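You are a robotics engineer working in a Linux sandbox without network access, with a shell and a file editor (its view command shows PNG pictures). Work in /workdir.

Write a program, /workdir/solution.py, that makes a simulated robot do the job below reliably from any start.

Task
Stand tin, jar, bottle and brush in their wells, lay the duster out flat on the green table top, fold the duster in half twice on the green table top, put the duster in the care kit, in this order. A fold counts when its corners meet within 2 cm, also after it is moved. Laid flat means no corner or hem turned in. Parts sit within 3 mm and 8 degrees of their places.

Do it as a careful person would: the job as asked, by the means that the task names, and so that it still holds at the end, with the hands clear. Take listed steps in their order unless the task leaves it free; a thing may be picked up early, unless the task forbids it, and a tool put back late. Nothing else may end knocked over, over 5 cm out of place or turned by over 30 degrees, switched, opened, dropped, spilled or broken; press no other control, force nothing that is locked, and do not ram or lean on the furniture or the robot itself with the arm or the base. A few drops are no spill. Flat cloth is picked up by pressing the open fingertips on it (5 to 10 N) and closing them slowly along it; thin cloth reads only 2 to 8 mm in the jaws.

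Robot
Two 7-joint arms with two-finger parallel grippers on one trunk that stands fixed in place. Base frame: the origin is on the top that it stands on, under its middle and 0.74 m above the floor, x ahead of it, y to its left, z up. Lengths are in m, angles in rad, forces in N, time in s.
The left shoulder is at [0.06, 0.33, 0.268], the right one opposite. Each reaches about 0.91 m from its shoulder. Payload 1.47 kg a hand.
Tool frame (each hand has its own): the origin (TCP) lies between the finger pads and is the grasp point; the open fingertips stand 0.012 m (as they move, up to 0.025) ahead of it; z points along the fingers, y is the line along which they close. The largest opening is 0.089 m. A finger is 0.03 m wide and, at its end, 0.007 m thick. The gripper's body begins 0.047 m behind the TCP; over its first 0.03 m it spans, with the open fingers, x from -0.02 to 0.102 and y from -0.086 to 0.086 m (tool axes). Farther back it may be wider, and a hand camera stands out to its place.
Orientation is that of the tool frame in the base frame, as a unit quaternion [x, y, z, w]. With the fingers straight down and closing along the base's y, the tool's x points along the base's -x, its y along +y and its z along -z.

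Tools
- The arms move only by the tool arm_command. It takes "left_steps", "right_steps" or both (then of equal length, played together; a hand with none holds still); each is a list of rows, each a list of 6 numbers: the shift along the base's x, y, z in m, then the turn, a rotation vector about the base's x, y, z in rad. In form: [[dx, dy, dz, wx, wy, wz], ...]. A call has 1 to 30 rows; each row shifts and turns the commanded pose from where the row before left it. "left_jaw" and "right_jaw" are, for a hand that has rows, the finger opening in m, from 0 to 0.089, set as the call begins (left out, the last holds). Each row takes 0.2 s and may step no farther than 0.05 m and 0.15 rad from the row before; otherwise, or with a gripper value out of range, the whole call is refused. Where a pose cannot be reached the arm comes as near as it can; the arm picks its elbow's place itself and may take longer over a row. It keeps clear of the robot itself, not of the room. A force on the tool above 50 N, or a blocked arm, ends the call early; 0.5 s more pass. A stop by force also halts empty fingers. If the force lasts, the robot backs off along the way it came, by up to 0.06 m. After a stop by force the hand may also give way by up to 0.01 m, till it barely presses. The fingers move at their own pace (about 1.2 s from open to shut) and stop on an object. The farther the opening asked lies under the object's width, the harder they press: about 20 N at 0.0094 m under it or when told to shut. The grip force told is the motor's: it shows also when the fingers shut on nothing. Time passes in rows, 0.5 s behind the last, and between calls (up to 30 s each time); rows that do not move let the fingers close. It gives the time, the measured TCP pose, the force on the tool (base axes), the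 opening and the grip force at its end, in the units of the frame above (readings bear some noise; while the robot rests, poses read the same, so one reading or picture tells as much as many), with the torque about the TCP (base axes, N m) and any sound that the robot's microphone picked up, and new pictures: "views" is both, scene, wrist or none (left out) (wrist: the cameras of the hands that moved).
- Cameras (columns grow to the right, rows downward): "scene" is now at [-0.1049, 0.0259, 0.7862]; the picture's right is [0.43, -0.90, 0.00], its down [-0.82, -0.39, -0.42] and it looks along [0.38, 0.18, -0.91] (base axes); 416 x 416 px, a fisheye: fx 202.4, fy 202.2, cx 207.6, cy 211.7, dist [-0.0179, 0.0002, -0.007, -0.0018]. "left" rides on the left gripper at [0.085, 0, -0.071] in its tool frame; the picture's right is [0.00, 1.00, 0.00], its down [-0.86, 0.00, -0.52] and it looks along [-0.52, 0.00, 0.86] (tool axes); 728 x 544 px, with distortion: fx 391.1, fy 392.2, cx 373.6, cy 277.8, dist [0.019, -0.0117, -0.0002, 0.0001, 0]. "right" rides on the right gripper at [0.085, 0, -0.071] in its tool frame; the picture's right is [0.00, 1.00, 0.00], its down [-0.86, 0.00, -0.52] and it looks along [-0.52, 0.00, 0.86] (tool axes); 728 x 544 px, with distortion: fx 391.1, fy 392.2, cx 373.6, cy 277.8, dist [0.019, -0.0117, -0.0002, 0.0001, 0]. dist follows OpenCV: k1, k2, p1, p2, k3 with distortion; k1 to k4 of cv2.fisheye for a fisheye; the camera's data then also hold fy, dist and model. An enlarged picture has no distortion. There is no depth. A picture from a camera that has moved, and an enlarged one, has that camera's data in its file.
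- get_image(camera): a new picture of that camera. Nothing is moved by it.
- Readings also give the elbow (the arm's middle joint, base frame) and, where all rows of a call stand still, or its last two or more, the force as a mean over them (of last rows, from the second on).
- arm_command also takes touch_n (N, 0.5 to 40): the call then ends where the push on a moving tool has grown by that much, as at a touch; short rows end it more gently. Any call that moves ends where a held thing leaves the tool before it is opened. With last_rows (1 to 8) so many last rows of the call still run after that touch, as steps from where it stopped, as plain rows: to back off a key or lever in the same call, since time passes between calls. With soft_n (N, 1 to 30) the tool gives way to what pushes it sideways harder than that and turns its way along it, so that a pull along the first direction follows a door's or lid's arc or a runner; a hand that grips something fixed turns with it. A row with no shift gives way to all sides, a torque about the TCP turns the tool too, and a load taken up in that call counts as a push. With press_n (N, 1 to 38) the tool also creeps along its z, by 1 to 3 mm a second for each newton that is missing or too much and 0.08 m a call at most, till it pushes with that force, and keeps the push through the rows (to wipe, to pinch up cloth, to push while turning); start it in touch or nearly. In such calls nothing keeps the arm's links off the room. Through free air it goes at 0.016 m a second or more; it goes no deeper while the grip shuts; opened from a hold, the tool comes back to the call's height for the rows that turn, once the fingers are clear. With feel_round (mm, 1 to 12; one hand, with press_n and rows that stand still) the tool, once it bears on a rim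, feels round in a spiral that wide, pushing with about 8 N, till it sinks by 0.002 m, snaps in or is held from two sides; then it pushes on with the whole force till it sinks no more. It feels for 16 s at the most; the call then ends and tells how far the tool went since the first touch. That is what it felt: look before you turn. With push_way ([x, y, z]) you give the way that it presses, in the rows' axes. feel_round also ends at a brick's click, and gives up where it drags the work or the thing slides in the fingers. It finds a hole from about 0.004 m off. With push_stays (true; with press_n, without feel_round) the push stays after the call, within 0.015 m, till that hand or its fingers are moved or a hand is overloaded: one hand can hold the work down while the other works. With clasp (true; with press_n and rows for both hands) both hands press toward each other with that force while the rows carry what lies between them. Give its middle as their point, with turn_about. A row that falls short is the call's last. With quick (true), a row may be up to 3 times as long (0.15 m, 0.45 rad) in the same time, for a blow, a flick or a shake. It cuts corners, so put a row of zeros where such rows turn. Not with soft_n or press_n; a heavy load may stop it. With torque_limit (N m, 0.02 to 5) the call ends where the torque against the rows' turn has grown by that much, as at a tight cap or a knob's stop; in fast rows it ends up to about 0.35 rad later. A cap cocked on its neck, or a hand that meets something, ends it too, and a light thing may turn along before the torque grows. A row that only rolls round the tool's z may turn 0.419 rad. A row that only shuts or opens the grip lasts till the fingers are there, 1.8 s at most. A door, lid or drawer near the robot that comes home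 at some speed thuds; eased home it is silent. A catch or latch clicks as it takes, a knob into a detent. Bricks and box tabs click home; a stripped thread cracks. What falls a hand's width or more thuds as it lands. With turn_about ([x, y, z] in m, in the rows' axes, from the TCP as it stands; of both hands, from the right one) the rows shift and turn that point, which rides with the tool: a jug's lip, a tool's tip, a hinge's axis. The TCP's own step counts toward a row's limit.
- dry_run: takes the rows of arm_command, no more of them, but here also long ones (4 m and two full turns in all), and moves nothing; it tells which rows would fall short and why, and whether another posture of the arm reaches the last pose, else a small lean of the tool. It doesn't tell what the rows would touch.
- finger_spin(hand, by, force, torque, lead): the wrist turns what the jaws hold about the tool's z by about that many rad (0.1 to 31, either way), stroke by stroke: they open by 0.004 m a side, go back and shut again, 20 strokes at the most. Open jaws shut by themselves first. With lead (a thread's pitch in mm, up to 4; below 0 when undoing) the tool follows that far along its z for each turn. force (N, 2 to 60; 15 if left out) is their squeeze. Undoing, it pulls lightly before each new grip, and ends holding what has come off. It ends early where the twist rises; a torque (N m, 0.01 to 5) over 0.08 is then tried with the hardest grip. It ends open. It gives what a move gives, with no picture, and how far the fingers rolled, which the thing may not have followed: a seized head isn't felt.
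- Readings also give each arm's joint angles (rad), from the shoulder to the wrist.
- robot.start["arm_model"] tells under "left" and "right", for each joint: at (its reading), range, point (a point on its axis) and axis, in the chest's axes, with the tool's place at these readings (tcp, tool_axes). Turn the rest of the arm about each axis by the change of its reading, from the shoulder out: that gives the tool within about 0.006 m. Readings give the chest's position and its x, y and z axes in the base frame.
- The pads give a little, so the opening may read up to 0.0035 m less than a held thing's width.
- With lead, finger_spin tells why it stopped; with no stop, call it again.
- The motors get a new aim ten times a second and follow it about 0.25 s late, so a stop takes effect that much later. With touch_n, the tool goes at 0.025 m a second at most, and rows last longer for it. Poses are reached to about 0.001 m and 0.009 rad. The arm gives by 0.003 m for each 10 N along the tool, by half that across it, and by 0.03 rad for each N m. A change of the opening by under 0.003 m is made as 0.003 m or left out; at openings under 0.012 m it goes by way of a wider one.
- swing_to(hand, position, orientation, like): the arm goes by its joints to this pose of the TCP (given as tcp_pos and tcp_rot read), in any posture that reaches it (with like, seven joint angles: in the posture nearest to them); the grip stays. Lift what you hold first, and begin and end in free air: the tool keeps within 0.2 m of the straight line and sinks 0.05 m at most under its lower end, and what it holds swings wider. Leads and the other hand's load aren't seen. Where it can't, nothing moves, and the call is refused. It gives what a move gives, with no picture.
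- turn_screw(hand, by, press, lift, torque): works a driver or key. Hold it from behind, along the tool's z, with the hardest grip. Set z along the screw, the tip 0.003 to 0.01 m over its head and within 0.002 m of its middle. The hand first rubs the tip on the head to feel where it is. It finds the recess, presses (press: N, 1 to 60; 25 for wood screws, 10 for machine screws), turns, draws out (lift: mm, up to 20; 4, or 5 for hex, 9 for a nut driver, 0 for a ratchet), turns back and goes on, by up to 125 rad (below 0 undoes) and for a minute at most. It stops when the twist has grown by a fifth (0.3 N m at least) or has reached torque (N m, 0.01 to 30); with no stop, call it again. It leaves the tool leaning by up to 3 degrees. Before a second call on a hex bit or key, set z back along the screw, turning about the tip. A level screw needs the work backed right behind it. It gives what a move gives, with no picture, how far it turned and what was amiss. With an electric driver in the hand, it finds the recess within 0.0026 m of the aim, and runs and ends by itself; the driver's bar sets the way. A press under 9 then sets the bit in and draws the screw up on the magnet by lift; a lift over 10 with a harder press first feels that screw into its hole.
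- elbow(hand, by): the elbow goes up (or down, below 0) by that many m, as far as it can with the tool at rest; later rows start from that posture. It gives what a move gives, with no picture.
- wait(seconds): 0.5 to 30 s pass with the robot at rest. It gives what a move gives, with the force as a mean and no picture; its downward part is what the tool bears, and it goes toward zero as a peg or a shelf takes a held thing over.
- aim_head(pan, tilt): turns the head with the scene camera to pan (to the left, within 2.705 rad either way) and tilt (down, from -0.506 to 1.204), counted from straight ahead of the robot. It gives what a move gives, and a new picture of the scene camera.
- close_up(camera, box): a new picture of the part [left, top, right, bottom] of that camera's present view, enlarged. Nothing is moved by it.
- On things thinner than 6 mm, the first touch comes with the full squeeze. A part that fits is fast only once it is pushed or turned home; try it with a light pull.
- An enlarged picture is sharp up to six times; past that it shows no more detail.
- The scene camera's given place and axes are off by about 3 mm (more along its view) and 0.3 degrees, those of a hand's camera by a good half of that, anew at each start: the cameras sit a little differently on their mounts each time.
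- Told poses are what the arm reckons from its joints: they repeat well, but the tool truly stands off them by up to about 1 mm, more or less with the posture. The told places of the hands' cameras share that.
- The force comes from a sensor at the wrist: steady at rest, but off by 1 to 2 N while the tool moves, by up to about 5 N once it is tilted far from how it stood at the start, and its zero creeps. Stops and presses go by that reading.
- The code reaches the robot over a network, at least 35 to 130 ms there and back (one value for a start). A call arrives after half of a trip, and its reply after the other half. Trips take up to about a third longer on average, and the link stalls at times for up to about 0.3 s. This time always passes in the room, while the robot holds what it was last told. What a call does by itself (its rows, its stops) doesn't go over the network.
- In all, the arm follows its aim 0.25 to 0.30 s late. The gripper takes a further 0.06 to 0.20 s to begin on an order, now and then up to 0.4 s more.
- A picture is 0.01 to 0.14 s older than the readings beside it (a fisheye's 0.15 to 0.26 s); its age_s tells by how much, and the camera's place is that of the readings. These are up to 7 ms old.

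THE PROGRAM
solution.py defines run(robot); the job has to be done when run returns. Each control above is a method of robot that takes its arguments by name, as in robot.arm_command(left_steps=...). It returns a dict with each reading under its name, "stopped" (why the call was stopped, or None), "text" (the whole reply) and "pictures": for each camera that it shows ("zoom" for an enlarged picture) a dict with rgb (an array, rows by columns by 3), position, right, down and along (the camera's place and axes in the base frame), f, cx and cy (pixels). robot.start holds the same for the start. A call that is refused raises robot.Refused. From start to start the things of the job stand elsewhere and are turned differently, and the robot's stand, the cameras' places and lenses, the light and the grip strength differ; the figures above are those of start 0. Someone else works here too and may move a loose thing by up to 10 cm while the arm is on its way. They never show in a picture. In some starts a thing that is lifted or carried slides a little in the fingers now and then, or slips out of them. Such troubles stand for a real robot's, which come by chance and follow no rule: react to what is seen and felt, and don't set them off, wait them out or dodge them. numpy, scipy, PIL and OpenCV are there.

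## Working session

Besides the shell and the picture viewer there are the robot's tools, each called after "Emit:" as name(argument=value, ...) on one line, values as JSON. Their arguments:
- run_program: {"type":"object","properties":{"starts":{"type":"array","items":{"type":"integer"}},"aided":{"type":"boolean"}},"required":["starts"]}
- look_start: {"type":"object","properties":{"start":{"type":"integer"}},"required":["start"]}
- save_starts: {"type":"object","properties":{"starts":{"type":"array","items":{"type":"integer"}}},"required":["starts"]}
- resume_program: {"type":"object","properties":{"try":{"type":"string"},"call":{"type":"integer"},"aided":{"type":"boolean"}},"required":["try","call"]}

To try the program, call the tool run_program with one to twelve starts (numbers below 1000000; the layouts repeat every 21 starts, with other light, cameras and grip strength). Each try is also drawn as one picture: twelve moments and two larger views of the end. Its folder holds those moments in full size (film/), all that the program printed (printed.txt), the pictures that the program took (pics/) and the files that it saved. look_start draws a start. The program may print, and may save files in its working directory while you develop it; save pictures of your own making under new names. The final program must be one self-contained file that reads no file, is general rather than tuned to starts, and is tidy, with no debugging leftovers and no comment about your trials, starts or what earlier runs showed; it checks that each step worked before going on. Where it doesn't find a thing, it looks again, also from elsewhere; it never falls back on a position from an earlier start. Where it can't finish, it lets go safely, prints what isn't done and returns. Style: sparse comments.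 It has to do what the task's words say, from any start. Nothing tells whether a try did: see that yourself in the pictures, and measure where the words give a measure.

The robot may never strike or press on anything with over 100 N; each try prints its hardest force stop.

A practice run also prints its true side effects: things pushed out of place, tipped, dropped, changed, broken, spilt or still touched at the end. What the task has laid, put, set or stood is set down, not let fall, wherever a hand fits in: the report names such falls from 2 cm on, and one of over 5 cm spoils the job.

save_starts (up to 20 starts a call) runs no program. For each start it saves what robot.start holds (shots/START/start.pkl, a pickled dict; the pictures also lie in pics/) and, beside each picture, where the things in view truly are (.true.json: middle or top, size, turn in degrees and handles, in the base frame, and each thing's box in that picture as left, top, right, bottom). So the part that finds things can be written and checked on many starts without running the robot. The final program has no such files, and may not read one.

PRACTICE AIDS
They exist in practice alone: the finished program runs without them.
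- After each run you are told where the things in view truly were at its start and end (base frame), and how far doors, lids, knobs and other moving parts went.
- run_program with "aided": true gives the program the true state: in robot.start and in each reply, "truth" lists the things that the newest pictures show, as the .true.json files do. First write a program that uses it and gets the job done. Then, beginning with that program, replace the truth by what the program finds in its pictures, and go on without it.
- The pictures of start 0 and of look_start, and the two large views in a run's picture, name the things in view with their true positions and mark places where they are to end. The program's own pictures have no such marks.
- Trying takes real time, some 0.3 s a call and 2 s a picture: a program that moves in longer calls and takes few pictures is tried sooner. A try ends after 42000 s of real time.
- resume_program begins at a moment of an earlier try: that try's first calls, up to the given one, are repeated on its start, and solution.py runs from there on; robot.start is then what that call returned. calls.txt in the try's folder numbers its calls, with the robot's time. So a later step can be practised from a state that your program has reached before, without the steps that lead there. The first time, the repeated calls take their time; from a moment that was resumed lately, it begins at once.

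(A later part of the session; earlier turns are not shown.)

```bash
cd /workdir; cat src/40_view.py src/45_models.py src/50_lookout.py
```

```text
# ---------------------------------------------------------------- pictures

TABLE_GREEN = np.float32([112, 140, 117])
# Bands of log(red / green), log(blue / green) and brightness, once the table has been given its true colour.
COLOURS = {
    "table": ((-0.40, -0.11), (-0.36, -0.03), (45, 230)),
    "cream": ((0.00, 0.18), (-0.42, -0.11), (50, 330)),
    "well": ((0.00, 0.40), (-0.70, -0.10), (15, 200)),
    "leather": ((0.18, 1.00), (-0.50, 0.00), (10, 150)),
    "label": ((-0.07, 0.09), (-0.17, 0.02), (150, 330)),
    "white": ((-0.11, 0.09), (-0.20, 0.08), (90, 330)),
    "black": ((-0.15, 0.15), (-0.20, 0.20), (-20, 145)),
    "yellow": ((-0.04, 0.24), (-1.60, -0.36), (105, 330)),
    "amber": ((0.35, 1.50), (-2.00, -0.40), (15, 125)),
    "band": ((-1.60, -0.30), (-0.70, -0.10), (15, 150)),
    "wood": ((0.095, 0.30), (-0.50, -0.18), (100, 330)),
    "tan": ((-0.04, 0.30), (-0.50, -0.07), (70, 330)),
    "orange": ((0.24, 1.20), (-2.50, -0.52), (30, 330)),
    "warm": ((0.08, 1.20), (-2.50, 0.00), (30, 330)),
}


def within(value, band, soft):
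    return np.clip(np.minimum(value - band[0], band[1] - value) / soft + 0.5, 0, 1)


class View:
    def __init__(self, picture, mount=np.zeros(6)):
        axes = Rotation.from_matrix(np.array([picture[k] for k in ("right", "down", "along")]).T).as_matrix()
        self.eye, self.axes = picture["position"] + axes @ mount[:3], axes @ turned(mount[3:])
        self.focal = np.array([picture["f"], picture.get("fy", picture["f"])])
        self.centre = np.array([picture["cx"], picture["cy"]])
        self.dist, self.fisheye = picture.get("dist", np.zeros(5)), picture.get("model") == "fisheye"
        rgb = picture["rgb"].astype(np.float32) + 1
        green = (rgb[..., 1] > 1.1 * rgb[..., 0]) & (rgb[..., 1] > 1.04 * rgb[..., 2]) & (rgb[..., 1] > 70) \
            & (rgb[..., 1] < 1.5 * rgb[..., 0])
        self.gain = TABLE_GREEN / np.median(rgb[green], 0) if green.mean() > 0.01 else np.ones(3, np.float32)
        self.rgb = rgb * self.gain
        self.grey, self.red = self.rgb.mean(2), 3 * (self.rgb[..., 0] - self.rgb[..., 1])
        r, g, b = cv2.split(cv2.GaussianBlur(self.rgb, (0, 0), 0.7))
        self.tones = np.log(r / g), np.log(b / g), (r + g + b) / 3
        self.maps, self.clear = {"any": np.ones_like(self.grey)}, np.ones_like(self.grey)

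    def behind(self, spheres):
        """The same view, with what these spheres hide left out."""
        view, turns = copy.copy(self), np.linspace(0, 2 * np.pi, 12, endpoint=False)[:, None]
        view.clear = self.clear.copy()
        for sphere in spheres:
            way = sphere[:3] - self.eye
            if norm(way) > 1.2 * sphere[3] and way @ self.axes[:, 2] > 0.3 * norm(way):
                a = unit(np.cross(way, self.axes[:, 0] + 0.01))
                rim = sphere[:3] + 1.1 * sphere[3] * (np.cos(turns) * a + np.sin(turns) * np.cross(unit(way), a))
                cv2.fillConvexPoly(view.clear, self.project(rim).clip(-3000, 3000).round().astype(np.int32), 0.0)
        return view

    def colour(self, name):
        if name not in self.maps:
            if name.startswith("not "):
                self.maps[name] = 1 - self.colour(name[4:])
            else:
                bands = zip(self.tones, COLOURS[name], (0.05, 0.07, 30))
                self.maps[name] = np.prod([within(*band) for band in bands], 0)
        return self.maps[name]

    def project(self, points):
        c, k = (np.asarray(points, float) - self.eye) @ self.axes, self.dist
        if self.fisheye:
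            r = np.hypot(c[..., :1], c[..., 1:2]) + 1e-12
            t = np.minimum(np.arctan2(r, c[..., 2:]), 1.6)
            n = c[..., :2] / r * t * np.polyval([k[3], k[2], k[1], k[0], 1], t * t)
        else:
            n = c[..., :2] / np.maximum(c[..., 2:], 1e-4)
            r2 = np.minimum((n * n).sum(-1, keepdims=True), 2.5)
            tangential = np.array([k[3], k[2]])
            n = n * (np.polyval([k[4], k[1], k[0], 1], r2) + 2 * (n @ tangential)[..., None]) + r2 * tangential
        return n * self.focal + self.centre

    def pixels(self, image, uv, outside=0.0):
        shape = uv.shape[:-1]
        flat = np.clip(uv.reshape(-1, 2), -9, 9999).astype(np.float32)
        padded = np.resize(flat, (len(flat) // 512 + 1, 512, 2))
        values = cv2.remap(image, padded, None, cv2.INTER_LINEAR, borderValue=outside)
        return values.reshape((-1,) + image.shape[2:])[:len(flat)].reshape(shape + image.shape[2:])

    def sample(self, name, points):
        """How far the points have this colour, and how far they are in sight."""
        uv = self.project(points)
        seen = self.pixels(self.clear, uv)
        return self.pixels(self.colour(name), uv) * seen, seen


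class Edge:
    """A line on a thing, with the way to its brighter (or redder) side and the colours on either side."""

    def __init__(self, points, toward, bright, dark, shown=True, red=False):
        keep = np.broadcast_to(shown, len(points))
        self.points, self.along = points[keep], unit(np.gradient(points, axis=0))[keep]
        self.toward = np.broadcast_to(toward, points.shape)[keep]
        self.bright, self.dark, self.red = bright, dark, red

    def seek(self, view, p, R, reach):
        """Model points in sight, their normals in the picture, where the edge lies and whether it was found."""
        world = self.points @ R.T + p
        uv = view.project(world)
        along = unit(view.project(world + 1e-4 * self.along @ R.T) - uv)
        normal = perp(along)
        normal *= np.sign(((view.project(world + 1e-4 * self.toward @ R.T) - uv) * normal).sum(1))[:, None]
        offsets = np.arange(-reach - 4, reach + 4.1, 0.5)
        across = uv[:, None] + offsets[:, None] * normal[:, None]
        clear = view.pixels(view.clear, across)[:, np.abs(offsets) <= 4].min(1) > 0.99
        profile = sum(view.pixels(view.red if self.red else view.grey, across + k * along[:, None]) for k in (-1.5, 0, 1.5)) / 3
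        stroke = self.dark == "stroke"
        slope = ndimage.gaussian_filter1d(profile, 2.0, axis=1, order=1 + stroke, mode="nearest") * (1 + 3 * stroke)
        probe = int(np.clip(0.004 * view.focal[0] / norm(world[0] - view.eye), 4, 6))
        score = np.sqrt(np.maximum(slope, 0)) * np.roll(view.pixels(view.colour(self.bright), across), -probe, 1)
        score *= np.roll(view.pixels(view.colour(self.bright if stroke else self.dark), across), probe, 1)
        score *= (slope >= np.roll(slope, 1, 1)) & (slope >= np.roll(slope, -1, 1)) & (np.abs(offsets) <= reach)
        best = (score * (1 - 0.4 * np.abs(offsets) / reach)).argmax(1).clip(1, len(offsets) - 2)
        rows = np.arange(len(uv))
        a, b, c = (slope[rows, best + k] for k in (-1, 0, 1))
        offset = offsets[best] + 0.25 * np.clip((a - c) / (a - 2 * b + c - 1e-9), -1, 1)
        found = (score[rows, best] > 0.6) & (b > 0.8)
        return [v[clear] for v in (self.points, normal, uv + offset[:, None] * normal, found)]


def fit_edges(view, model, p, R, spread, reaches=(14, 6, 3), axes=np.eye(3)):
    """Refine a pose by a model's edges. Gives the pose, the share of edge points in sight that agree, their count."""
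    def pose(x):
        return p + axes @ x[:3], turned(axes @ x[3:]) @ R

    def misses(x):
        q, S = pose(x)
        return ((view.project(points[found] @ S.T + q) - targets[found]) * normals[found]).sum(1)

    x, spread = np.zeros(6), np.asarray(spread, float)
    for reach in reaches:
        q, S = pose(x)
        parts = [edge.seek(view, q, S, reach) for edge in model((view.eye - q) @ S) if len(edge.points)]
        points, normals, targets, found = (np.concatenate(part) for part in zip(*parts))
        if found.sum() < 8:
            return p, R, 0.0, 0
        for _ in range(6):
            miss = misses(x)
            J = np.array([(misses(x + 1e-6 * e) - miss) / 1e-6 for e in np.eye(6)]).T
            weight = 1 / (miss ** 2 + (reach / 5) ** 2)
            x = x - np.linalg.solve(J.T * weight @ J + np.diag(spread ** -2), J.T * weight @ miss + x / spread ** 2)
    agree = int((np.abs(misses(x)) < 1.5).sum())
    return *pose(x), agree / len(found), agree


def plan_grid(centre, half, cell):
    steps = [np.arange(-round(h / cell), round(h / cell) + 1) * cell for h in np.broadcast_to(half, 2)]
    return np.stack(np.meshgrid(*steps, indexing="ij"), -1) + centre


def match(view, patches, size, yaws, grid, base=0.0, count=3):
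    """The best places (score, x, y, yaw) for a pattern of patches, each given as (height, colour, outline test)."""
    cell = grid[1, 0, 0] - grid[0, 0, 0]
    offsets, score = plan_grid(0.0, size, cell), np.ones((len(yaws),) + grid.shape[:2], np.float32)
    for z, colour, covers in patches:
        hits, seen = view.sample(colour, at(grid, base + z))
        for k, yaw in enumerate(yaws):
            kernel = covers(local(offsets, np.array([0, 0, yaw]))).astype(np.float32)
            hit, shown = (cv2.filter2D(m, -1, kernel / kernel.sum(), borderType=cv2.BORDER_CONSTANT) for m in (hits, seen))
            score[k] *= np.maximum(hit, 0) / np.maximum(shown, 0.6)
    best, places = score.max(0), []
    for _ in range(count):
        i = np.unravel_index(best.argmax(), best.shape)
        places.append((float(best[i]), np.r_[grid[i], yaws[score[:, i[0], i[1]].argmax()]]))
        best[np.linalg.norm(grid - grid[i], axis=-1) < 0.025] = 0
    return places


# ---------------------------------------------------------------- the things, each in its own frame

def ring(radius, z, count=60):
    out = at(heading(np.linspace(0, 2 * np.pi, count, endpoint=False)).T, 0.0)
    return radius * out + z * UP, out


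def rounded_box(half, corner, z, spacing=0.002):
    centres = (np.array(half) - corner) * np.array([[1, 1], [-1, 1], [-1, -1], [1, -1]])
    points, normals = [], []
    for k, (centre, following) in enumerate(zip(centres, np.roll(centres, -1, 0))):
        out = heading((k + np.linspace(0, 1, 7)) * np.pi / 2).T
        run = np.linspace(centre, following, int(norm(centre - following) / spacing) + 2)[1:-1]
        points += [centre + corner * out, run + corner * out[-1]]
        normals += [out, np.tile(out[-1], (len(run), 1))]
    return at(np.vstack(points), z), at(np.vstack(normals), 0.0)


def facing(points, normals, eye, least=0.2):
    return (unit(at(eye - points, 0.0)) * normals).sum(1) > least


def annulus(inner, outer):
    return lambda p: np.abs(np.linalg.norm(p, axis=-1) - (inner + outer) / 2) <= (outer - inner) / 2


def box(half, centre=0.0):
    return lambda p: (np.abs(p - centre) <= half).all(-1)


def frame(half, width):
    return lambda p: box(np.add(half, width))(p) & ~box(half)(p)


def tin_edges(eye):
    return [Edge(*ring(0.0205, 0.02835), "label", "stroke")]


def jar_edges(eye):
    disc, out = ring(0.01715, 0.0423)
    edges = [Edge(disc, -out, "yellow", "not yellow")]
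    if norm(eye[:2]) > 0.35 * eye[2]:
        for radius, z, way in ((0.02035, 0.0299, -UP), (0.0205, 0.0018, UP)):
            points = ring(radius, z)[0]
            edges.append(Edge(points, way, "amber", "not amber", facing(points, out, eye, 0.5), red=True))
    return edges


def bottle_edges(eye):
    neck, out = ring(0.00937, 0.0679, 40)
    edges = [Edge(neck, -UP, "white", "black", facing(neck, out, eye))]
    if norm(eye[:2]) < 0.25 * eye[2]:
        shoulder, out = ring(0.017, 0.057)
        return edges + [Edge(shoulder, -out, "white", "not white")]
    for z, way in ((0.016, -UP), (0.0498, UP)):
        points, out = ring(0.01724, z)
        edges.append(Edge(points, way, "white", "band", facing(points, out, eye, 0.4)))
    for side in (-1, 1):
        out = at(heading(angle_of(eye) + side * np.arccos(0.00937 / max(norm(eye[:2]), 0.01))), 0.0)
        edges.append(Edge(0.00937 * out + np.linspace(0.07, 0.08, 6)[:, None] * UP, out, "not black", "black"))
    return edges


def brush_edges(eye):
    top, out = rounded_box((0.03755, 0.017), 0.0084, 0.0358)
    low = at(top, 0.0182)
    return [Edge(top, -out, "tan", "any", ~facing(top, out, eye, -0.05), red=True),
            Edge(low, UP - out, "tan", "not wood", facing(low, out, eye, 0.05))]


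class Item:
    def __init__(self, name, width, length, height, well, tip, edges, patches, bars):
        self.name, self.width, self.length, self.height = name, width, length, height
        self.well, self.tip, self.edges, self.patches = np.array(well), tip, edges, patches
        self.round, self.beads = width == length, beads(*bars)
        self.yaws = np.zeros(1) if self.round else np.arange(0, np.pi, np.pi / 18)

    def spheres(self, p, R):
        return np.c_[self.beads[:, :3] @ R.T + p, self.beads[:, 3]]


def hoop(radius, z, bead):
    return [(p, p, bead, 1) for p in ring(radius - bead, z, 10)[0]]


ITEMS = [
    Item("tin", 0.052, 0.052, 0.028, (-0.0865, -0.062), 0.017, tin_edges,
         [(0.028, "label", annulus(0, 0.022)), (0.028, "not label", annulus(0.029, 0.035))],
         hoop(0.026, 0.009, 0.009) + hoop(0.026, 0.02, 0.009) + [((0, 0, 0.014), (0, 0, 0.014), 0.014, 1)]),
    Item("jar", 0.041, 0.041, 0.042, (-0.0765, 0.064), 0.023, jar_edges,
         [(0.042, "yellow", annulus(0, 0.016)), (0.042, "not yellow", annulus(0.02, 0.026))],
         hoop(0.0205, 0.009, 0.009) + hoop(0.0205, 0.034, 0.009) + [((0, 0, 0.021), (0, 0, 0.021), 0.0205, 1)]),
    Item("bottle", 0.034, 0.034, 0.084, (-0.1225, 0.066), 0.033, bottle_edges,
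         [(0.083, "black", annulus(0, 0.007)), (0.061, "white", annulus(0.011, 0.0155)),
          (0.058, "not white", annulus(0.021, 0.027))],
         [((0, 0, 0.015), (0, 0, 0.051), 0.0175, 4), ((0, 0, 0.068), (0, 0, 0.076), 0.0105, 2)]),
    Item("brush", 0.034, 0.075, 0.036, (-0.0985, 0.001), 0.021, brush_edges,
         [(0.036, "wood", box((0.034, 0.014))), (0.03, "not wood", frame((0.042, 0.022), 0.008))],
         [((-0.029, y, z), (0.029, y, z), 0.0095, 6) for y in (-0.008, 0.008) for z in (0.009, 0.027)]),
]


def in_well(p, spare=0.0):
    return np.any([annulus(0, item.width / 2 + spare)(p - item.well) if item.round else
                   box((item.length / 2 + spare, item.width / 2 + spare), item.well)(p) for item in ITEMS], 0)


KIT_PATCHES = [(TRAY_FLOOR, "cream", box(TRAY_HALF - 0.012, TRAY)),
               (0.028, "leather", frame(KIT_HALF - 0.008, 0.009)),
               (0.028, "leather", box((0.004, 0.09), (-0.048, 0))),
               (INSERT_TOP, "cream", lambda p: box(INSERT_HALF - 0.004, INSERT)(p) & ~in_well(p, 0.002))]


def kit_edges(eye, filled=()):
    rim, out = rounded_box(KIT_HALF, 0.015, KIT_TOP - 0.0001, 0.004)
    foot, straight = at(rim - 0.0005 * out, 0.0), np.abs(out).max(1) > 0.999
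    edges = [Edge(rim, -out, "leather", "table", straight & ~facing(rim, out, eye, -0.03), red=True),
             Edge(foot, UP, "leather", "table", straight & facing(foot, out, eye, 0.03), red=True)]
    for item in (item for item in ITEMS if item.name not in filled):
        if item.round:
            (points, out), shown = ring(item.width / 2 + WELL_PLAY, INSERT_TOP, 48), True
        else:
            points, out = rounded_box(np.array([item.length, item.width]) / 2 + WELL_PLAY, 1e-4, INSERT_TOP, 0.003)
            shown = np.abs(out).max(1) > 0.999
        edges.append(Edge(points + at(item.well, 0.0), out, "cream", "well", shown))
    for centre, half, floor in ((INSERT, INSERT_HALF, INSERT_TOP), (TRAY, TRAY_HALF, TRAY_FLOOR)):
        corners = centre + half * np.array([[-1, -1], [1, -1], [1, 1], [-1, 1]])
        for start, end in zip(corners, np.roll(corners, -1, 0)):
            inward = perp(unit(end - start))
            points = np.linspace(start, end, int(norm(end - start) / 0.004))[2:-2]
            edges.append(Edge(at(points, floor if (eye[:2] - start) @ inward > 0 else KIT_TOP), at(inward, 0.0),
                              "cream", "leather"))
    return edges


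# ---------------------------------------------------------------- finding things

PARKED = {"left": ([0.36, 0.24, 0.33], down(0.0, 0.35)), "right": ([0.33, -0.385, 0.33], down(0.0, 0.35))}
OUTLOOKS = [("right", [0.33, -0.2, 0.42], down(0.0, 0.05)), ("right", [0.33, -0.2, 0.36], down(0.0, 0.6)),
            ("right", [0.27, -0.06, 0.33], down(0.6, 0.1)), ("right", [0.3, -0.36, 0.3], down(-0.2, -0.1)),
            ("left", [0.36, 0.2, 0.38], down(0.0, 0.1)), ("right", [0.45, -0.2, 0.3], down(1.2, 0.3)),
            ("right", [0.4, -0.25, 0.3], down(-1.2, 0.3))]


class Lookout(Rig):
    def __init__(self, robot):
        super().__init__(robot)
        self.poses, self.filled, self.mounts = {}, set(), {}
        self.cloth, self.green = np.zeros((0, 2)), False
        self.chance = np.random.default_rng(0)

    def view(self, reply, camera):
        view = View(reply["pictures"][camera], self.mounts.get(camera, np.zeros(6)))
        return view.behind(np.vstack([self.body(hand) for hand in HANDS] + [TRUNK]))

    def look(self, camera):
        return self.view(self.call("get_image", camera=camera), camera)

    def extend_table(self, view):
        grid = plan_grid([0.3, 0.0], 0.8, 0.005)
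        self.green = self.green | ndimage.binary_opening(view.sample("table", at(grid, 0.0))[0] > 0.7, iterations=3)
        labels = ndimage.label(ndimage.binary_dilation(self.green, iterations=10))[0] * self.green
        points = grid[self.green & (labels == np.bincount(labels[self.green], minlength=1).argmax())]
        if len(points) > 4000:
            self.table = np.percentile(points, [0.3, 99.7], axis=0).T.ravel()

    def find_edge(self, view):
        """Note where the green ends in a view from above, along the lines that nothing lies on."""
        xs = self.table[1] + np.arange(-0.04, 0.03, 0.0005)
        points = at(np.stack(np.meshgrid(xs, np.arange(-0.15, 0.45, 0.004)), -1), 0.0)
        (green, seen), cloth = view.sample("table", points), view.sample("orange", points)[0]
        free = (seen.min(1) > 0.99) & (cloth.max(1) < 0.5) & (green[:, :20].min(1) > 0.5) & (green[:, -10:].max(1) < 0.5)
        if free.sum() > 20 and view.eye[0] < self.table[1] - 0.03:
            self.edges.append(np.median(xs[(green[free] > 0.5).sum(1)]))

    def find_table(self):
        self.extend_table(self.view(self.state, "scene"))
        for pan in (0.0, 0.7, -0.7):
            if self.table is None:
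                self.extend_table(self.view(self.call("aim_head", pan=pan, tilt=1.15), "scene"))
        if self.table is None:
            raise GiveUp("the green table top is not in sight")

    def table_grid(self, cell):
        x0, x1, y0, y1 = self.table
        return plan_grid([(x0 + x1) / 2, (y0 + y1) / 2], [(x1 - x0) / 2 + 0.02, (y1 - y0) / 2 + 0.02], cell)

    def park(self, hand):
        return self.arrived(hand, *PARKED[hand], 0.02) or self.travel(hand, *PARKED[hand])

    def outlook(self, hand, p, R):
        parked = self.park(other(hand))
        if not self.travel(hand, p, R) or not parked:
            self.park(other(hand))
            self.travel(hand, p, R)
        return self.look(hand)

    def fit_kit(self, view):
        """The kit's pose as this view has it, or None; the known pose follows."""
        view = view.behind([s for spheres in self.things.values() for s in spheres])

        def guesses():
            if self.kit is not None:
                yield self.kit
            for _, place in match(view, KIT_PATCHES, 0.19, np.arange(90) * np.pi / 45, self.table_grid(0.004)):
                yield place

        best = None, None, 0.0, 0
        for guess in guesses():
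            fit = fit_edges(view, lambda eye: kit_edges(eye, self.filled), *upright(guess, guess[2]),
                            [0.01, 0.01, 0.005, 0.005, 0.005, 0.1], (16, 16, 8, 4, 3))
            if fit[2] > best[2] and (fit[2] > 0.6 and fit[3] > 45 or fit[2] > 0.5 and fit[3] > 120):
                best = fit
            if best[2] > 0.8:
                break
        p, R = best[:2]
        if p is None:
            return None
        self.kit = np.r_[p[:2], angle_of(R[:, 0])]
        for item in (item for item in ITEMS if item.name in self.filled):
            self.note(item, upright(placed(item.well, self.kit), self.kit[2], WELL_FLOOR))
        return p, R

    def calibrate(self, hand, spot):
        """Find how the hand's camera sits on its mount, from views of the kit with the wrist turned."""
        corners, sightings = at(INSERT / 2 + 0.1 * heading(np.arange(4) * np.pi / 2).T, INSERT_TOP), []
        for turn in (0.0, 1.4, -1.4):
            if self.travel(hand, at(spot, 0.19), down(self.arms[hand].bearing(spot) + turn)):
                view = self.look(hand)
                kit = self.fit_kit(view)
                if kit:
                    sightings.append((view, (corners @ kit[1].T + kit[0] - view.eye) @ view.axes))

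        def misses(x):
            seen = [view.eye + (x[:3] + c @ turned(x[3:6]).T) @ view.axes.T for view, c in sightings]
            return np.r_[(np.array(seen) - placed(corners, x[6:])).ravel() / 0.0004, x[:6] / 0.003]

        if sightings:
            fit = least_squares(misses, np.r_[np.zeros(6), self.kit])
            print('mount', (fit.x[:6] * 1000).round(1), len(sightings), np.abs(fit.fun[:-6]).max())
            if np.abs(fit.fun[:-6]).max() < 7:
                self.mounts[hand], self.kit = fit.x[:6], fit.x[6:]

    def note(self, item, pose):
        self.poses[item.name], self.things[item.name] = pose, item.spheres(*pose)

    def forget(self, item):
        self.poses.pop(item.name, None)
        self.things.pop(item.name, None)

    def find(self, view, item, grid):
        """Where the item stands upright in this view, on the table or in the kit; None if it is not seen."""
        best, pose = 0.0, None
        known = self.poses.get(item.name)
        places = match(view, item.patches, 0.06, item.yaws, grid, count=4)
        for score, place in places + ([(0.5, np.r_[known[0][:2], angle_of(known[1][:, 0])])] if known else []):
            if score < 0.2 or place[0] < 0.0:
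                continue
            base = 0.0
            if self.kit is not None and box(KIT_HALF)(local(place[:2], self.kit)):
                base = WELL_FLOOR if box(INSERT_HALF, INSERT)(local(place[:2], self.kit)) else TRAY_FLOOR
            ray = at(place, item.height) - view.eye
            guess = upright(place[:2] + ray[:2] * base / ray[2], place[2], base)
            p, R, share, count = fit_edges(view, item.edges, *guess, [0.005, 0.005, 0.003, 0.005, 0.005, 0.1], (10, 5, 3))
            if share > 0.6 and count >= 24 and share + 0.3 * score > best:
                best, pose = share + 0.3 * score, upright(p, angle_of(R[:, 0]), base)
        return pose

    def survey(self, wanted):
        """Look over the table till the kit and the wanted items are found."""
        missing = {item.name for item in wanted} | {"kit"}
        for number, outlook in enumerate(OUTLOOKS):
            view = self.outlook(*outlook)
            self.extend_table(view)
            if "kit" in missing and self.fit_kit(view):
                missing.remove("kit")
            for item in ITEMS:
                if item.name not in self.filled and (number == 0 or item.name in missing):
                    pose = self.find(view, item, self.table_grid(0.002))
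                    if pose:
                        self.note(item, pose)
                        missing.discard(item.name)
            if number == 0:
                grid = self.table_grid(0.01)
                self.cloth = grid[ndimage.binary_opening(view.sample("orange", at(grid, 0.015))[0] > 0.5, iterations=2)]
            if not missing:
                break
        return missing
```

```bash
cd /workdir; cat src/60_items.py src/90_run.py
```

```text
# ---------------------------------------------------------------- standing the items in their wells

def grasp_pose(item, pose, yaw, pitch):
    R = down(yaw, pitch)
    tip = pose[0] + max(item.tip - 0.004 * abs(pitch), 0.016) * UP
    return tip - tip_length(item.width) * R[:, 2], R


def hover_over(item, grasp):
    return grasp[0] + max(0.075, item.height + 0.005) * UP, grasp[1]


def hidden(rig, item, grasp):
    """Whether another thing stands between the hand's camera and the item."""
    sight_line = beads((grasp[0] + grasp[1] @ LENS, rig.poses[item.name][0] + item.height * UP, 0.012, 8))
    return any(gap(sight_line, spheres) < 0 for name, spheres in rig.things.items() if name != item.name)


def grasps(rig, item, hand, pitch):
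    """Ways (yaw, opening) to take the item at this pitch, the roomiest first."""
    pose, found = rig.poses[item.name], []
    bearing = rig.arms[hand].bearing(pose[0])
    yaws = bearing + np.arange(-7, 8) * 0.3 if item.round else angle_of(pose[1][:, 0]) + np.array([0, np.pi])
    for yaw, spare in itertools.product(yaws, (0.022, 0.012)):
        grasp = grasp_pose(item, pose, yaw, pitch)
        for q in rig.postures(hand, *grasp, item.width + spare, ignore=item.name):
            if rig.trace(hand, q, line(grasp, hover_over(item, grasp)), item.width + spare, ignore=item.name):
                room = min(rig.room(hand, q, item.width + spare + 0.01, ignore=item.name), 0.004)
                cost = 0.001 * abs(wrap(yaw - bearing)) + 0.008 * hidden(rig, item, grasp) + rig.chance.uniform(0, 0.001)
                found.append((room + 0.5 * spare - cost, yaw, item.width + spare))
                break
    return [way[1:] for way in sorted(found, reverse=True)]


def follow_item(rig, item, hand, pose):
    p, R, share, _ = fit_edges(rig.look(hand), item.edges, *pose, [0.004, 0.004, 0.004, 0.005, 0.005, 0.05])
    return (p, R) if share > 0.45 else None


def take(rig, item, hand, yaw, pitch, jaw):
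    """Close the fingers on the item; gives its pose in the tool's frame."""
    def reachable(q):
        return rig.trace(hand, q, line(hover, grasp), jaw, ignore=item.name) is not None

    grasp = grasp_pose(item, rig.poses[item.name], yaw, pitch)
    hover = hover_over(item, grasp)
    if not rig.travel(hand, *hover, jaw, reachable):
        return None
    before, view = rig.poses[item.name], rig.look(hand)
    pose = rig.find(view, item, plan_grid(before[0][:2], 0.15, 0.002))
    if pose is None:
        raise Retry(f"the {item.name} is not where it was")
    turn = 0.0 if item.round else wrap(2 * (angle_of(pose[1][:, 0]) - yaw)) / 2
    if norm(pose[0] - before[0]) > 0.015 or abs(turn) > 0.2:
        raise Retry(f"the {item.name} has moved")
    rig.note(item, pose)
    grasp = grasp_pose(item, pose, yaw + turn, pitch)
    over = grasp[0] + (item.height - item.tip + 0.02) * UP
    rig.move(hand, over, grasp[1])
    stopped = rig.move(hand, *grasp, step=0.005, touch_n=5)["stopped"]
    if not stopped and not rig.arrived(hand, *grasp, 0.003):
        rig.move(hand, *hover, step=0.02)
        return None
    seen = follow_item(rig, item, hand, pose) or hidden(rig, item, grasp) and pose
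    if stopped or not seen or abs((seen[0] - rig.pose(hand)[0]) @ grasp[1][:, 1]) > 0.007:
        rig.move(hand, *hover, step=0.02)
        raise Retry(f"the {item.name} is not between the fingers")
    rig.set_jaws({hand: item.width - 0.01})
    if not holds(rig, item, hand):
        let_go(rig, item, hand, 0.02)
        raise Retry(f"the {item.name} is not gripped squarely")
    seen = follow_item(rig, item, hand, seen) or seen
    rig.forget(item)
    return compose(inverse(rig.pose(hand)), seen)


def holds(rig, item, hand):
    return -0.004 < rig.opening(hand) - item.width < 0.002 and rig.state[hand + "_finger_force"] > 5


def let_go(rig, item, hand, spare):
    rig.set_jaws({hand: min(0.089, max(item.width, rig.opening(hand)) + spare)})
    rig.shift(hand, (item.height - item.tip + 0.004) * UP, step=0.008)
    rig.shift(hand, max(0.135 - rig.pose(hand)[0][2], 0.03) * UP)


def carry_path(rig, item, hand, grip, goal, q=None, start=None):
    """A low way for the held item to a tool pose where it stands; the way ends above that pose."""
    start, q = (rig.pose(hand), rig.joints(hand)) if start is None else (start, q)
    foot, goal_foot = compose(start, grip)[0], compose(goal, grip)[0]
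    others = np.vstack([s for name, s in rig.things.items() if name != item.name] + [TRUNK])
    others = np.vstack([others, np.c_[at(rig.cloth, 0.03), np.full(len(rig.cloth), 0.02)]])
    ahead = at(goal[0] - start[0], 0.0)
    aside, opening = np.cross(UP, unit(ahead)), item.width + 0.004
    bends = [(0.5, 0.0)] + [(t, s * d) for d in (0.05, 0.1, 0.15) for t in (0.5, 0.85, 0.15, 1.15) for s in (-1, 1)]
    for height, long_way, (t, shift) in itertools.product((0.006, 0.038, 0.048, 0.064, 0.108), (False, True), bends):
        rise, end = start[0] + max(height - foot[2], 0) * UP, goal[0] + (height - goal_foot[2]) * UP
        level = line((rise, start[1]), (end, goal[1]), step=0.02, turn=0.1, long_way=long_way)
        level = line((rise, start[1]), (end, goal[1]), step=(norm(ahead) + 1e-3) / (len(level) + 14 * abs(shift) / 0.15),
                     turn=0.1, long_way=long_way)
        s = np.arange(1, len(level) + 1) / len(level)
        bend = (shift * aside + (t - 0.5) * ahead * (shift != 0)) * (4 * s * (1 - s))[:, None]
        level = [(p + b, R) for (p, R), b in zip(level, bend)]
        loads = [item.spheres(*compose(pose, grip)) for pose in level]
        if all(gap(load, others) > 0.005 and rig.ground(load + [0, 0, 0, 0.01]).max() < height - 0.003 for load in loads):
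            path = line(start, (rise, start[1]), step=0.012) + level
            postures = rig.trace(hand, q, path, opening, ignore=item.name)
            if postures and rig.trace(hand, postures[-1], line(level[-1], goal, step=0.02), opening, ignore=item.name):
                return path
    return None


def well_poses(rig, item, grip, hand):
    """Tool poses that stand the held item in its well, the roomiest first."""
    found, well = [], placed(item.well, rig.kit)
    tool = inverse(grip)
    for quarter in range(0, 4, 1 if item.round else 2):
        yaw = rig.kit[2] + quarter * np.pi / 2
        if item.round:
            yaw -= angle_of(perp(tool[1][:2, 1]))
        goal = compose(upright(well, yaw, WELL_FLOOR), tool)
        for q in rig.postures(hand, *goal, item.width + 0.004, ignore=item.name):
            fingers = hand_spheres(*goal, item.width + 0.004)
            room = min([gap(fingers, s) for name, s in rig.things.items() if name != item.name] + [0.012])
            across = abs(goal[1][:2, 1] @ heading(rig.kit[2]))
            turn = abs(wrap(angle_of(goal[1][:, 0]) - rig.arms[hand].bearing(well)))
            found.append((room + 0.01 * across * (item.name == "tin") - 0.001 * turn, goal))
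            break
    return [goal for _, goal in sorted(found, key=lambda entry: -entry[0])]


def free_poses(rig, item, grip, hand):
    """Tool poses that stand the held item on a free spot where the right hand can take it from above."""
    spots, here = rig.table_grid(0.02).reshape(-1, 2), compose(rig.pose(hand), grip)
    x0, x1, y0, y1 = rig.table
    taken = np.vstack([s[:, :2] for s in rig.things.values()] + [rig.cloth, TRUNK[:4, :2]])
    room = np.minimum(cdist(spots, taken).min(1), (np.abs(local(spots, rig.kit)) - KIT_HALF).max(1) + 0.01)
    reach = np.linalg.norm(spots - rig.arms["right"].shoulder[:2], axis=1)
    usable = (room > 0.045) & (reach > 0.25) & (reach < 0.5) & (spots[:, 0] > 0.13) & (spots[:, 0] < x1 - 0.05) \
        & (spots[:, 1] > y0 + 0.05)
    cost = np.linalg.norm(spots - here[0][:2], axis=1) - 6 * np.minimum(room, 0.08)
    arm, tool = rig.arms[hand], inverse(grip)
    for spot in spots[usable][np.argsort(cost[usable])][:12]:
        for offset in (0.0, 0.6, -0.6, 1.2, -1.2, 1.8, -1.8):
            goal = compose(upright(spot, arm.bearing(spot) + offset - angle_of(-perp(-tool[1][:2, 1]))), tool)
            if next(rig.postures(hand, *goal, item.width + 0.016), None) is not None:
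                yield goal


def carry(rig, item, hand, grip, goals):
    for goal in goals:
        path = carry_path(rig, item, hand, grip, goal)
        if path:
            rig.glide({hand: path})
            if not holds(rig, item, hand):
                rig.move(hand, at(rig.pose(hand)[0], 0.15), step=0.02)
                raise Retry(f"the {item.name} slipped from the fingers")
            return rig.arrived(hand, *path[-1])
    return False


def set_down(rig, item, hand):
    p = rig.pose(hand)[0]
    rig.move(hand, at(p, tip_length(item.width) + 0.004), step=0.003, touch_n=3)
    let_go(rig, item, hand, 0.014)


def sight(rig, item, hand, grip):
    """From one picture, the kit's pose and the held item's pose in the tool's frame, where it may have slid."""
    view, tool = rig.look(hand), rig.pose(hand)
    fit = fit_edges(view, item.edges, *compose(tool, grip), [0.001, 0.0004, 0.001, 0.004, 0.02, 0.002], (5, 3, 2), tool[1])
    if fit[2] < 0.8:
        for tilt, drop, aside in itertools.product((0.0, 0.15, -0.15), (0.0, 0.007), (0.0, 0.007, -0.007)):
            guess = compose(tool, compose((np.array([aside, 0, drop]), turned([0, tilt, 0])), grip))
            wide = fit_edges(view, item.edges, *guess, [0.005, 0.0005, 0.005, 0.004, 0.1, 0.002], (16, 8, 4, 2), tool[1])
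            if wide[2] > fit[2] + 0.1 and wide[3] > fit[3]:
                fit = wide
    if fit[2] > 0.5:
        grip = compose(inverse(tool), fit[:2])
    print('   share', round(fit[2], 2), fit[3], (grip[0] * 1000).round(1), 'err ')
    rig.things[item.name] = item.spheres(*compose(tool, grip))
    kit = rig.fit_kit(view)
    rig.forget(item)
    return kit, grip


def insert(rig, item, hand, grip):
    """Line the held item up with its well by sight and lower it in. False if the kit is not under the hand."""
    for nudge in [np.zeros(2)] * 2 + [0.0008 * heading(a) for a in (1.6, 4.7, 0, 3.1)]:
        for height in (0.033, 0.029, 0.027, 0.027, 0.027):
            kit, grip = sight(rig, item, hand, grip)
            if not holds(rig, item, hand):
                raise Retry(f"the {item.name} slipped from the fingers")
            if kit is None:
                return False
            foot, R = compose(inverse(kit), compose(rig.pose(hand), grip))
            print(item.name, 'err', ((foot - at(item.well, 0)) * 1000).round(2), 'lean', round(lean(R), 4), round(angle_of(R[:, 0]), 3))
            if norm(foot[:2] - item.well) > 0.012:
                return False
            yaw = angle_of(R[:, 0]) if item.round else np.pi * round(angle_of(R[:, 0]) / np.pi)
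            aim = compose(compose(kit, upright(item.well + nudge, yaw, height)), inverse(grip))
            if height < 0.028 and foot[2] < 0.03 and norm(foot[:2] - item.well - nudge) < 0.0005 and lean(R) < 0.015:
                break
            rig.move(hand, *aim, step=0.004)
        top = rig.pose(hand)[0][2]
        rig.move(hand, aim[0] - (height - WELL_FLOOR + 0.004) * UP, aim[1], step=0.002, touch_n=4)
        depth = compose(inverse(kit), compose(rig.pose(hand), grip))[0][2]
        print('depth', round(depth, 4), rig.force(hand))
        if depth < WELL_FLOOR + 0.0025:
            return True
        rig.move(hand, at(rig.pose(hand)[0], top + 0.007), step=0.004)
    return False


def seated(rig, item, view):
    """Whether this view shows the item down in its well, rather than on top of the insert."""
    def edges(eye):
        return [edge for edge in item.edges(eye) if (edge.points[:, 2] > INSERT_TOP - WELL_FLOOR).all()]

    rig.filled.add(item.name)
    rig.note(item, upright(placed(item.well, rig.kit), rig.kit[2], WELL_FLOOR))
    kit = rig.fit_kit(view)
    play = 0.0007 if kit else 0.002
    low, high = (fit_edges(view, edges, *compose(kit or upright(rig.kit, rig.kit[2]), upright(item.well, 0.0, z)),
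                           [play, play, play, 0.01, 0.01, 0.02], (6, 4, 3)) for z in (WELL_FLOOR, INSERT_TOP))
    if low[2] > max(0.5, high[2]) and lean(low[1]) < 0.08:
        return True
    rig.filled.remove(item.name)
    return False


def pick(rig, item):
    for hand, pitches in (("right", (0.0, -0.15, -0.3, -0.45, -0.6, 0.2)), ("left", (0.0, 0.25, -0.25, 0.5))):
        if hand == "left":
            rig.park("right")
        for pitch in pitches:
            for yaw, jaw in grasps(rig, item, hand, pitch)[:3]:
                taken = take(rig, item, hand, yaw, pitch, jaw)
                if taken:
                    print('took', item.name, hand, round(yaw, 2), pitch, round(jaw, 3))
                    return hand, pitch, taken
    raise Retry(f"no way to take the {item.name}")


def stand_once(rig, item):
    if rig.survey([item]):
        raise Retry(f"the {item.name} or the kit is not in sight")
    if norm(local(rig.poses[item.name][0], rig.kit) - item.well) < 0.006:
        over = placed(item.well + [0.03, 0], rig.kit)
        if seated(rig, item, rig.outlook("right", at(over, 0.17), down(rig.arms["right"].bearing(over)))):
            return True
    if "right" not in rig.mounts:
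        rig.calibrate("right", placed(INSERT / 2, rig.kit))
    hand, pitch, grip = pick(rig, item)
    try:
        for _ in range(3 if hand == "right" and abs(pitch) < 0.25 else 0):
            if not carry(rig, item, hand, grip, well_poses(rig, item, grip, hand)):
                break
            if insert(rig, item, hand, grip):
                let_go(rig, item, hand, 0.004)
                return seated(rig, item, rig.look(hand))
    finally:
        if holds(rig, item, hand):
            carry(rig, item, hand, grip, free_poses(rig, item, grip, hand))
            set_down(rig, item, hand)
    return False


def stand(rig, item):
    for _ in range(8):
        try:
            if stand_once(rig, item):
                return
        except Retry as trouble:
            print(trouble)
    raise GiveUp(f"the {item.name} is not in its well")


def run(robot):
    rig = Lookout(robot)
    rig.find_table()
    for item in ITEMS:
        stand(rig, item)
    rig.berth = 0.008
    put_away(rig)
```

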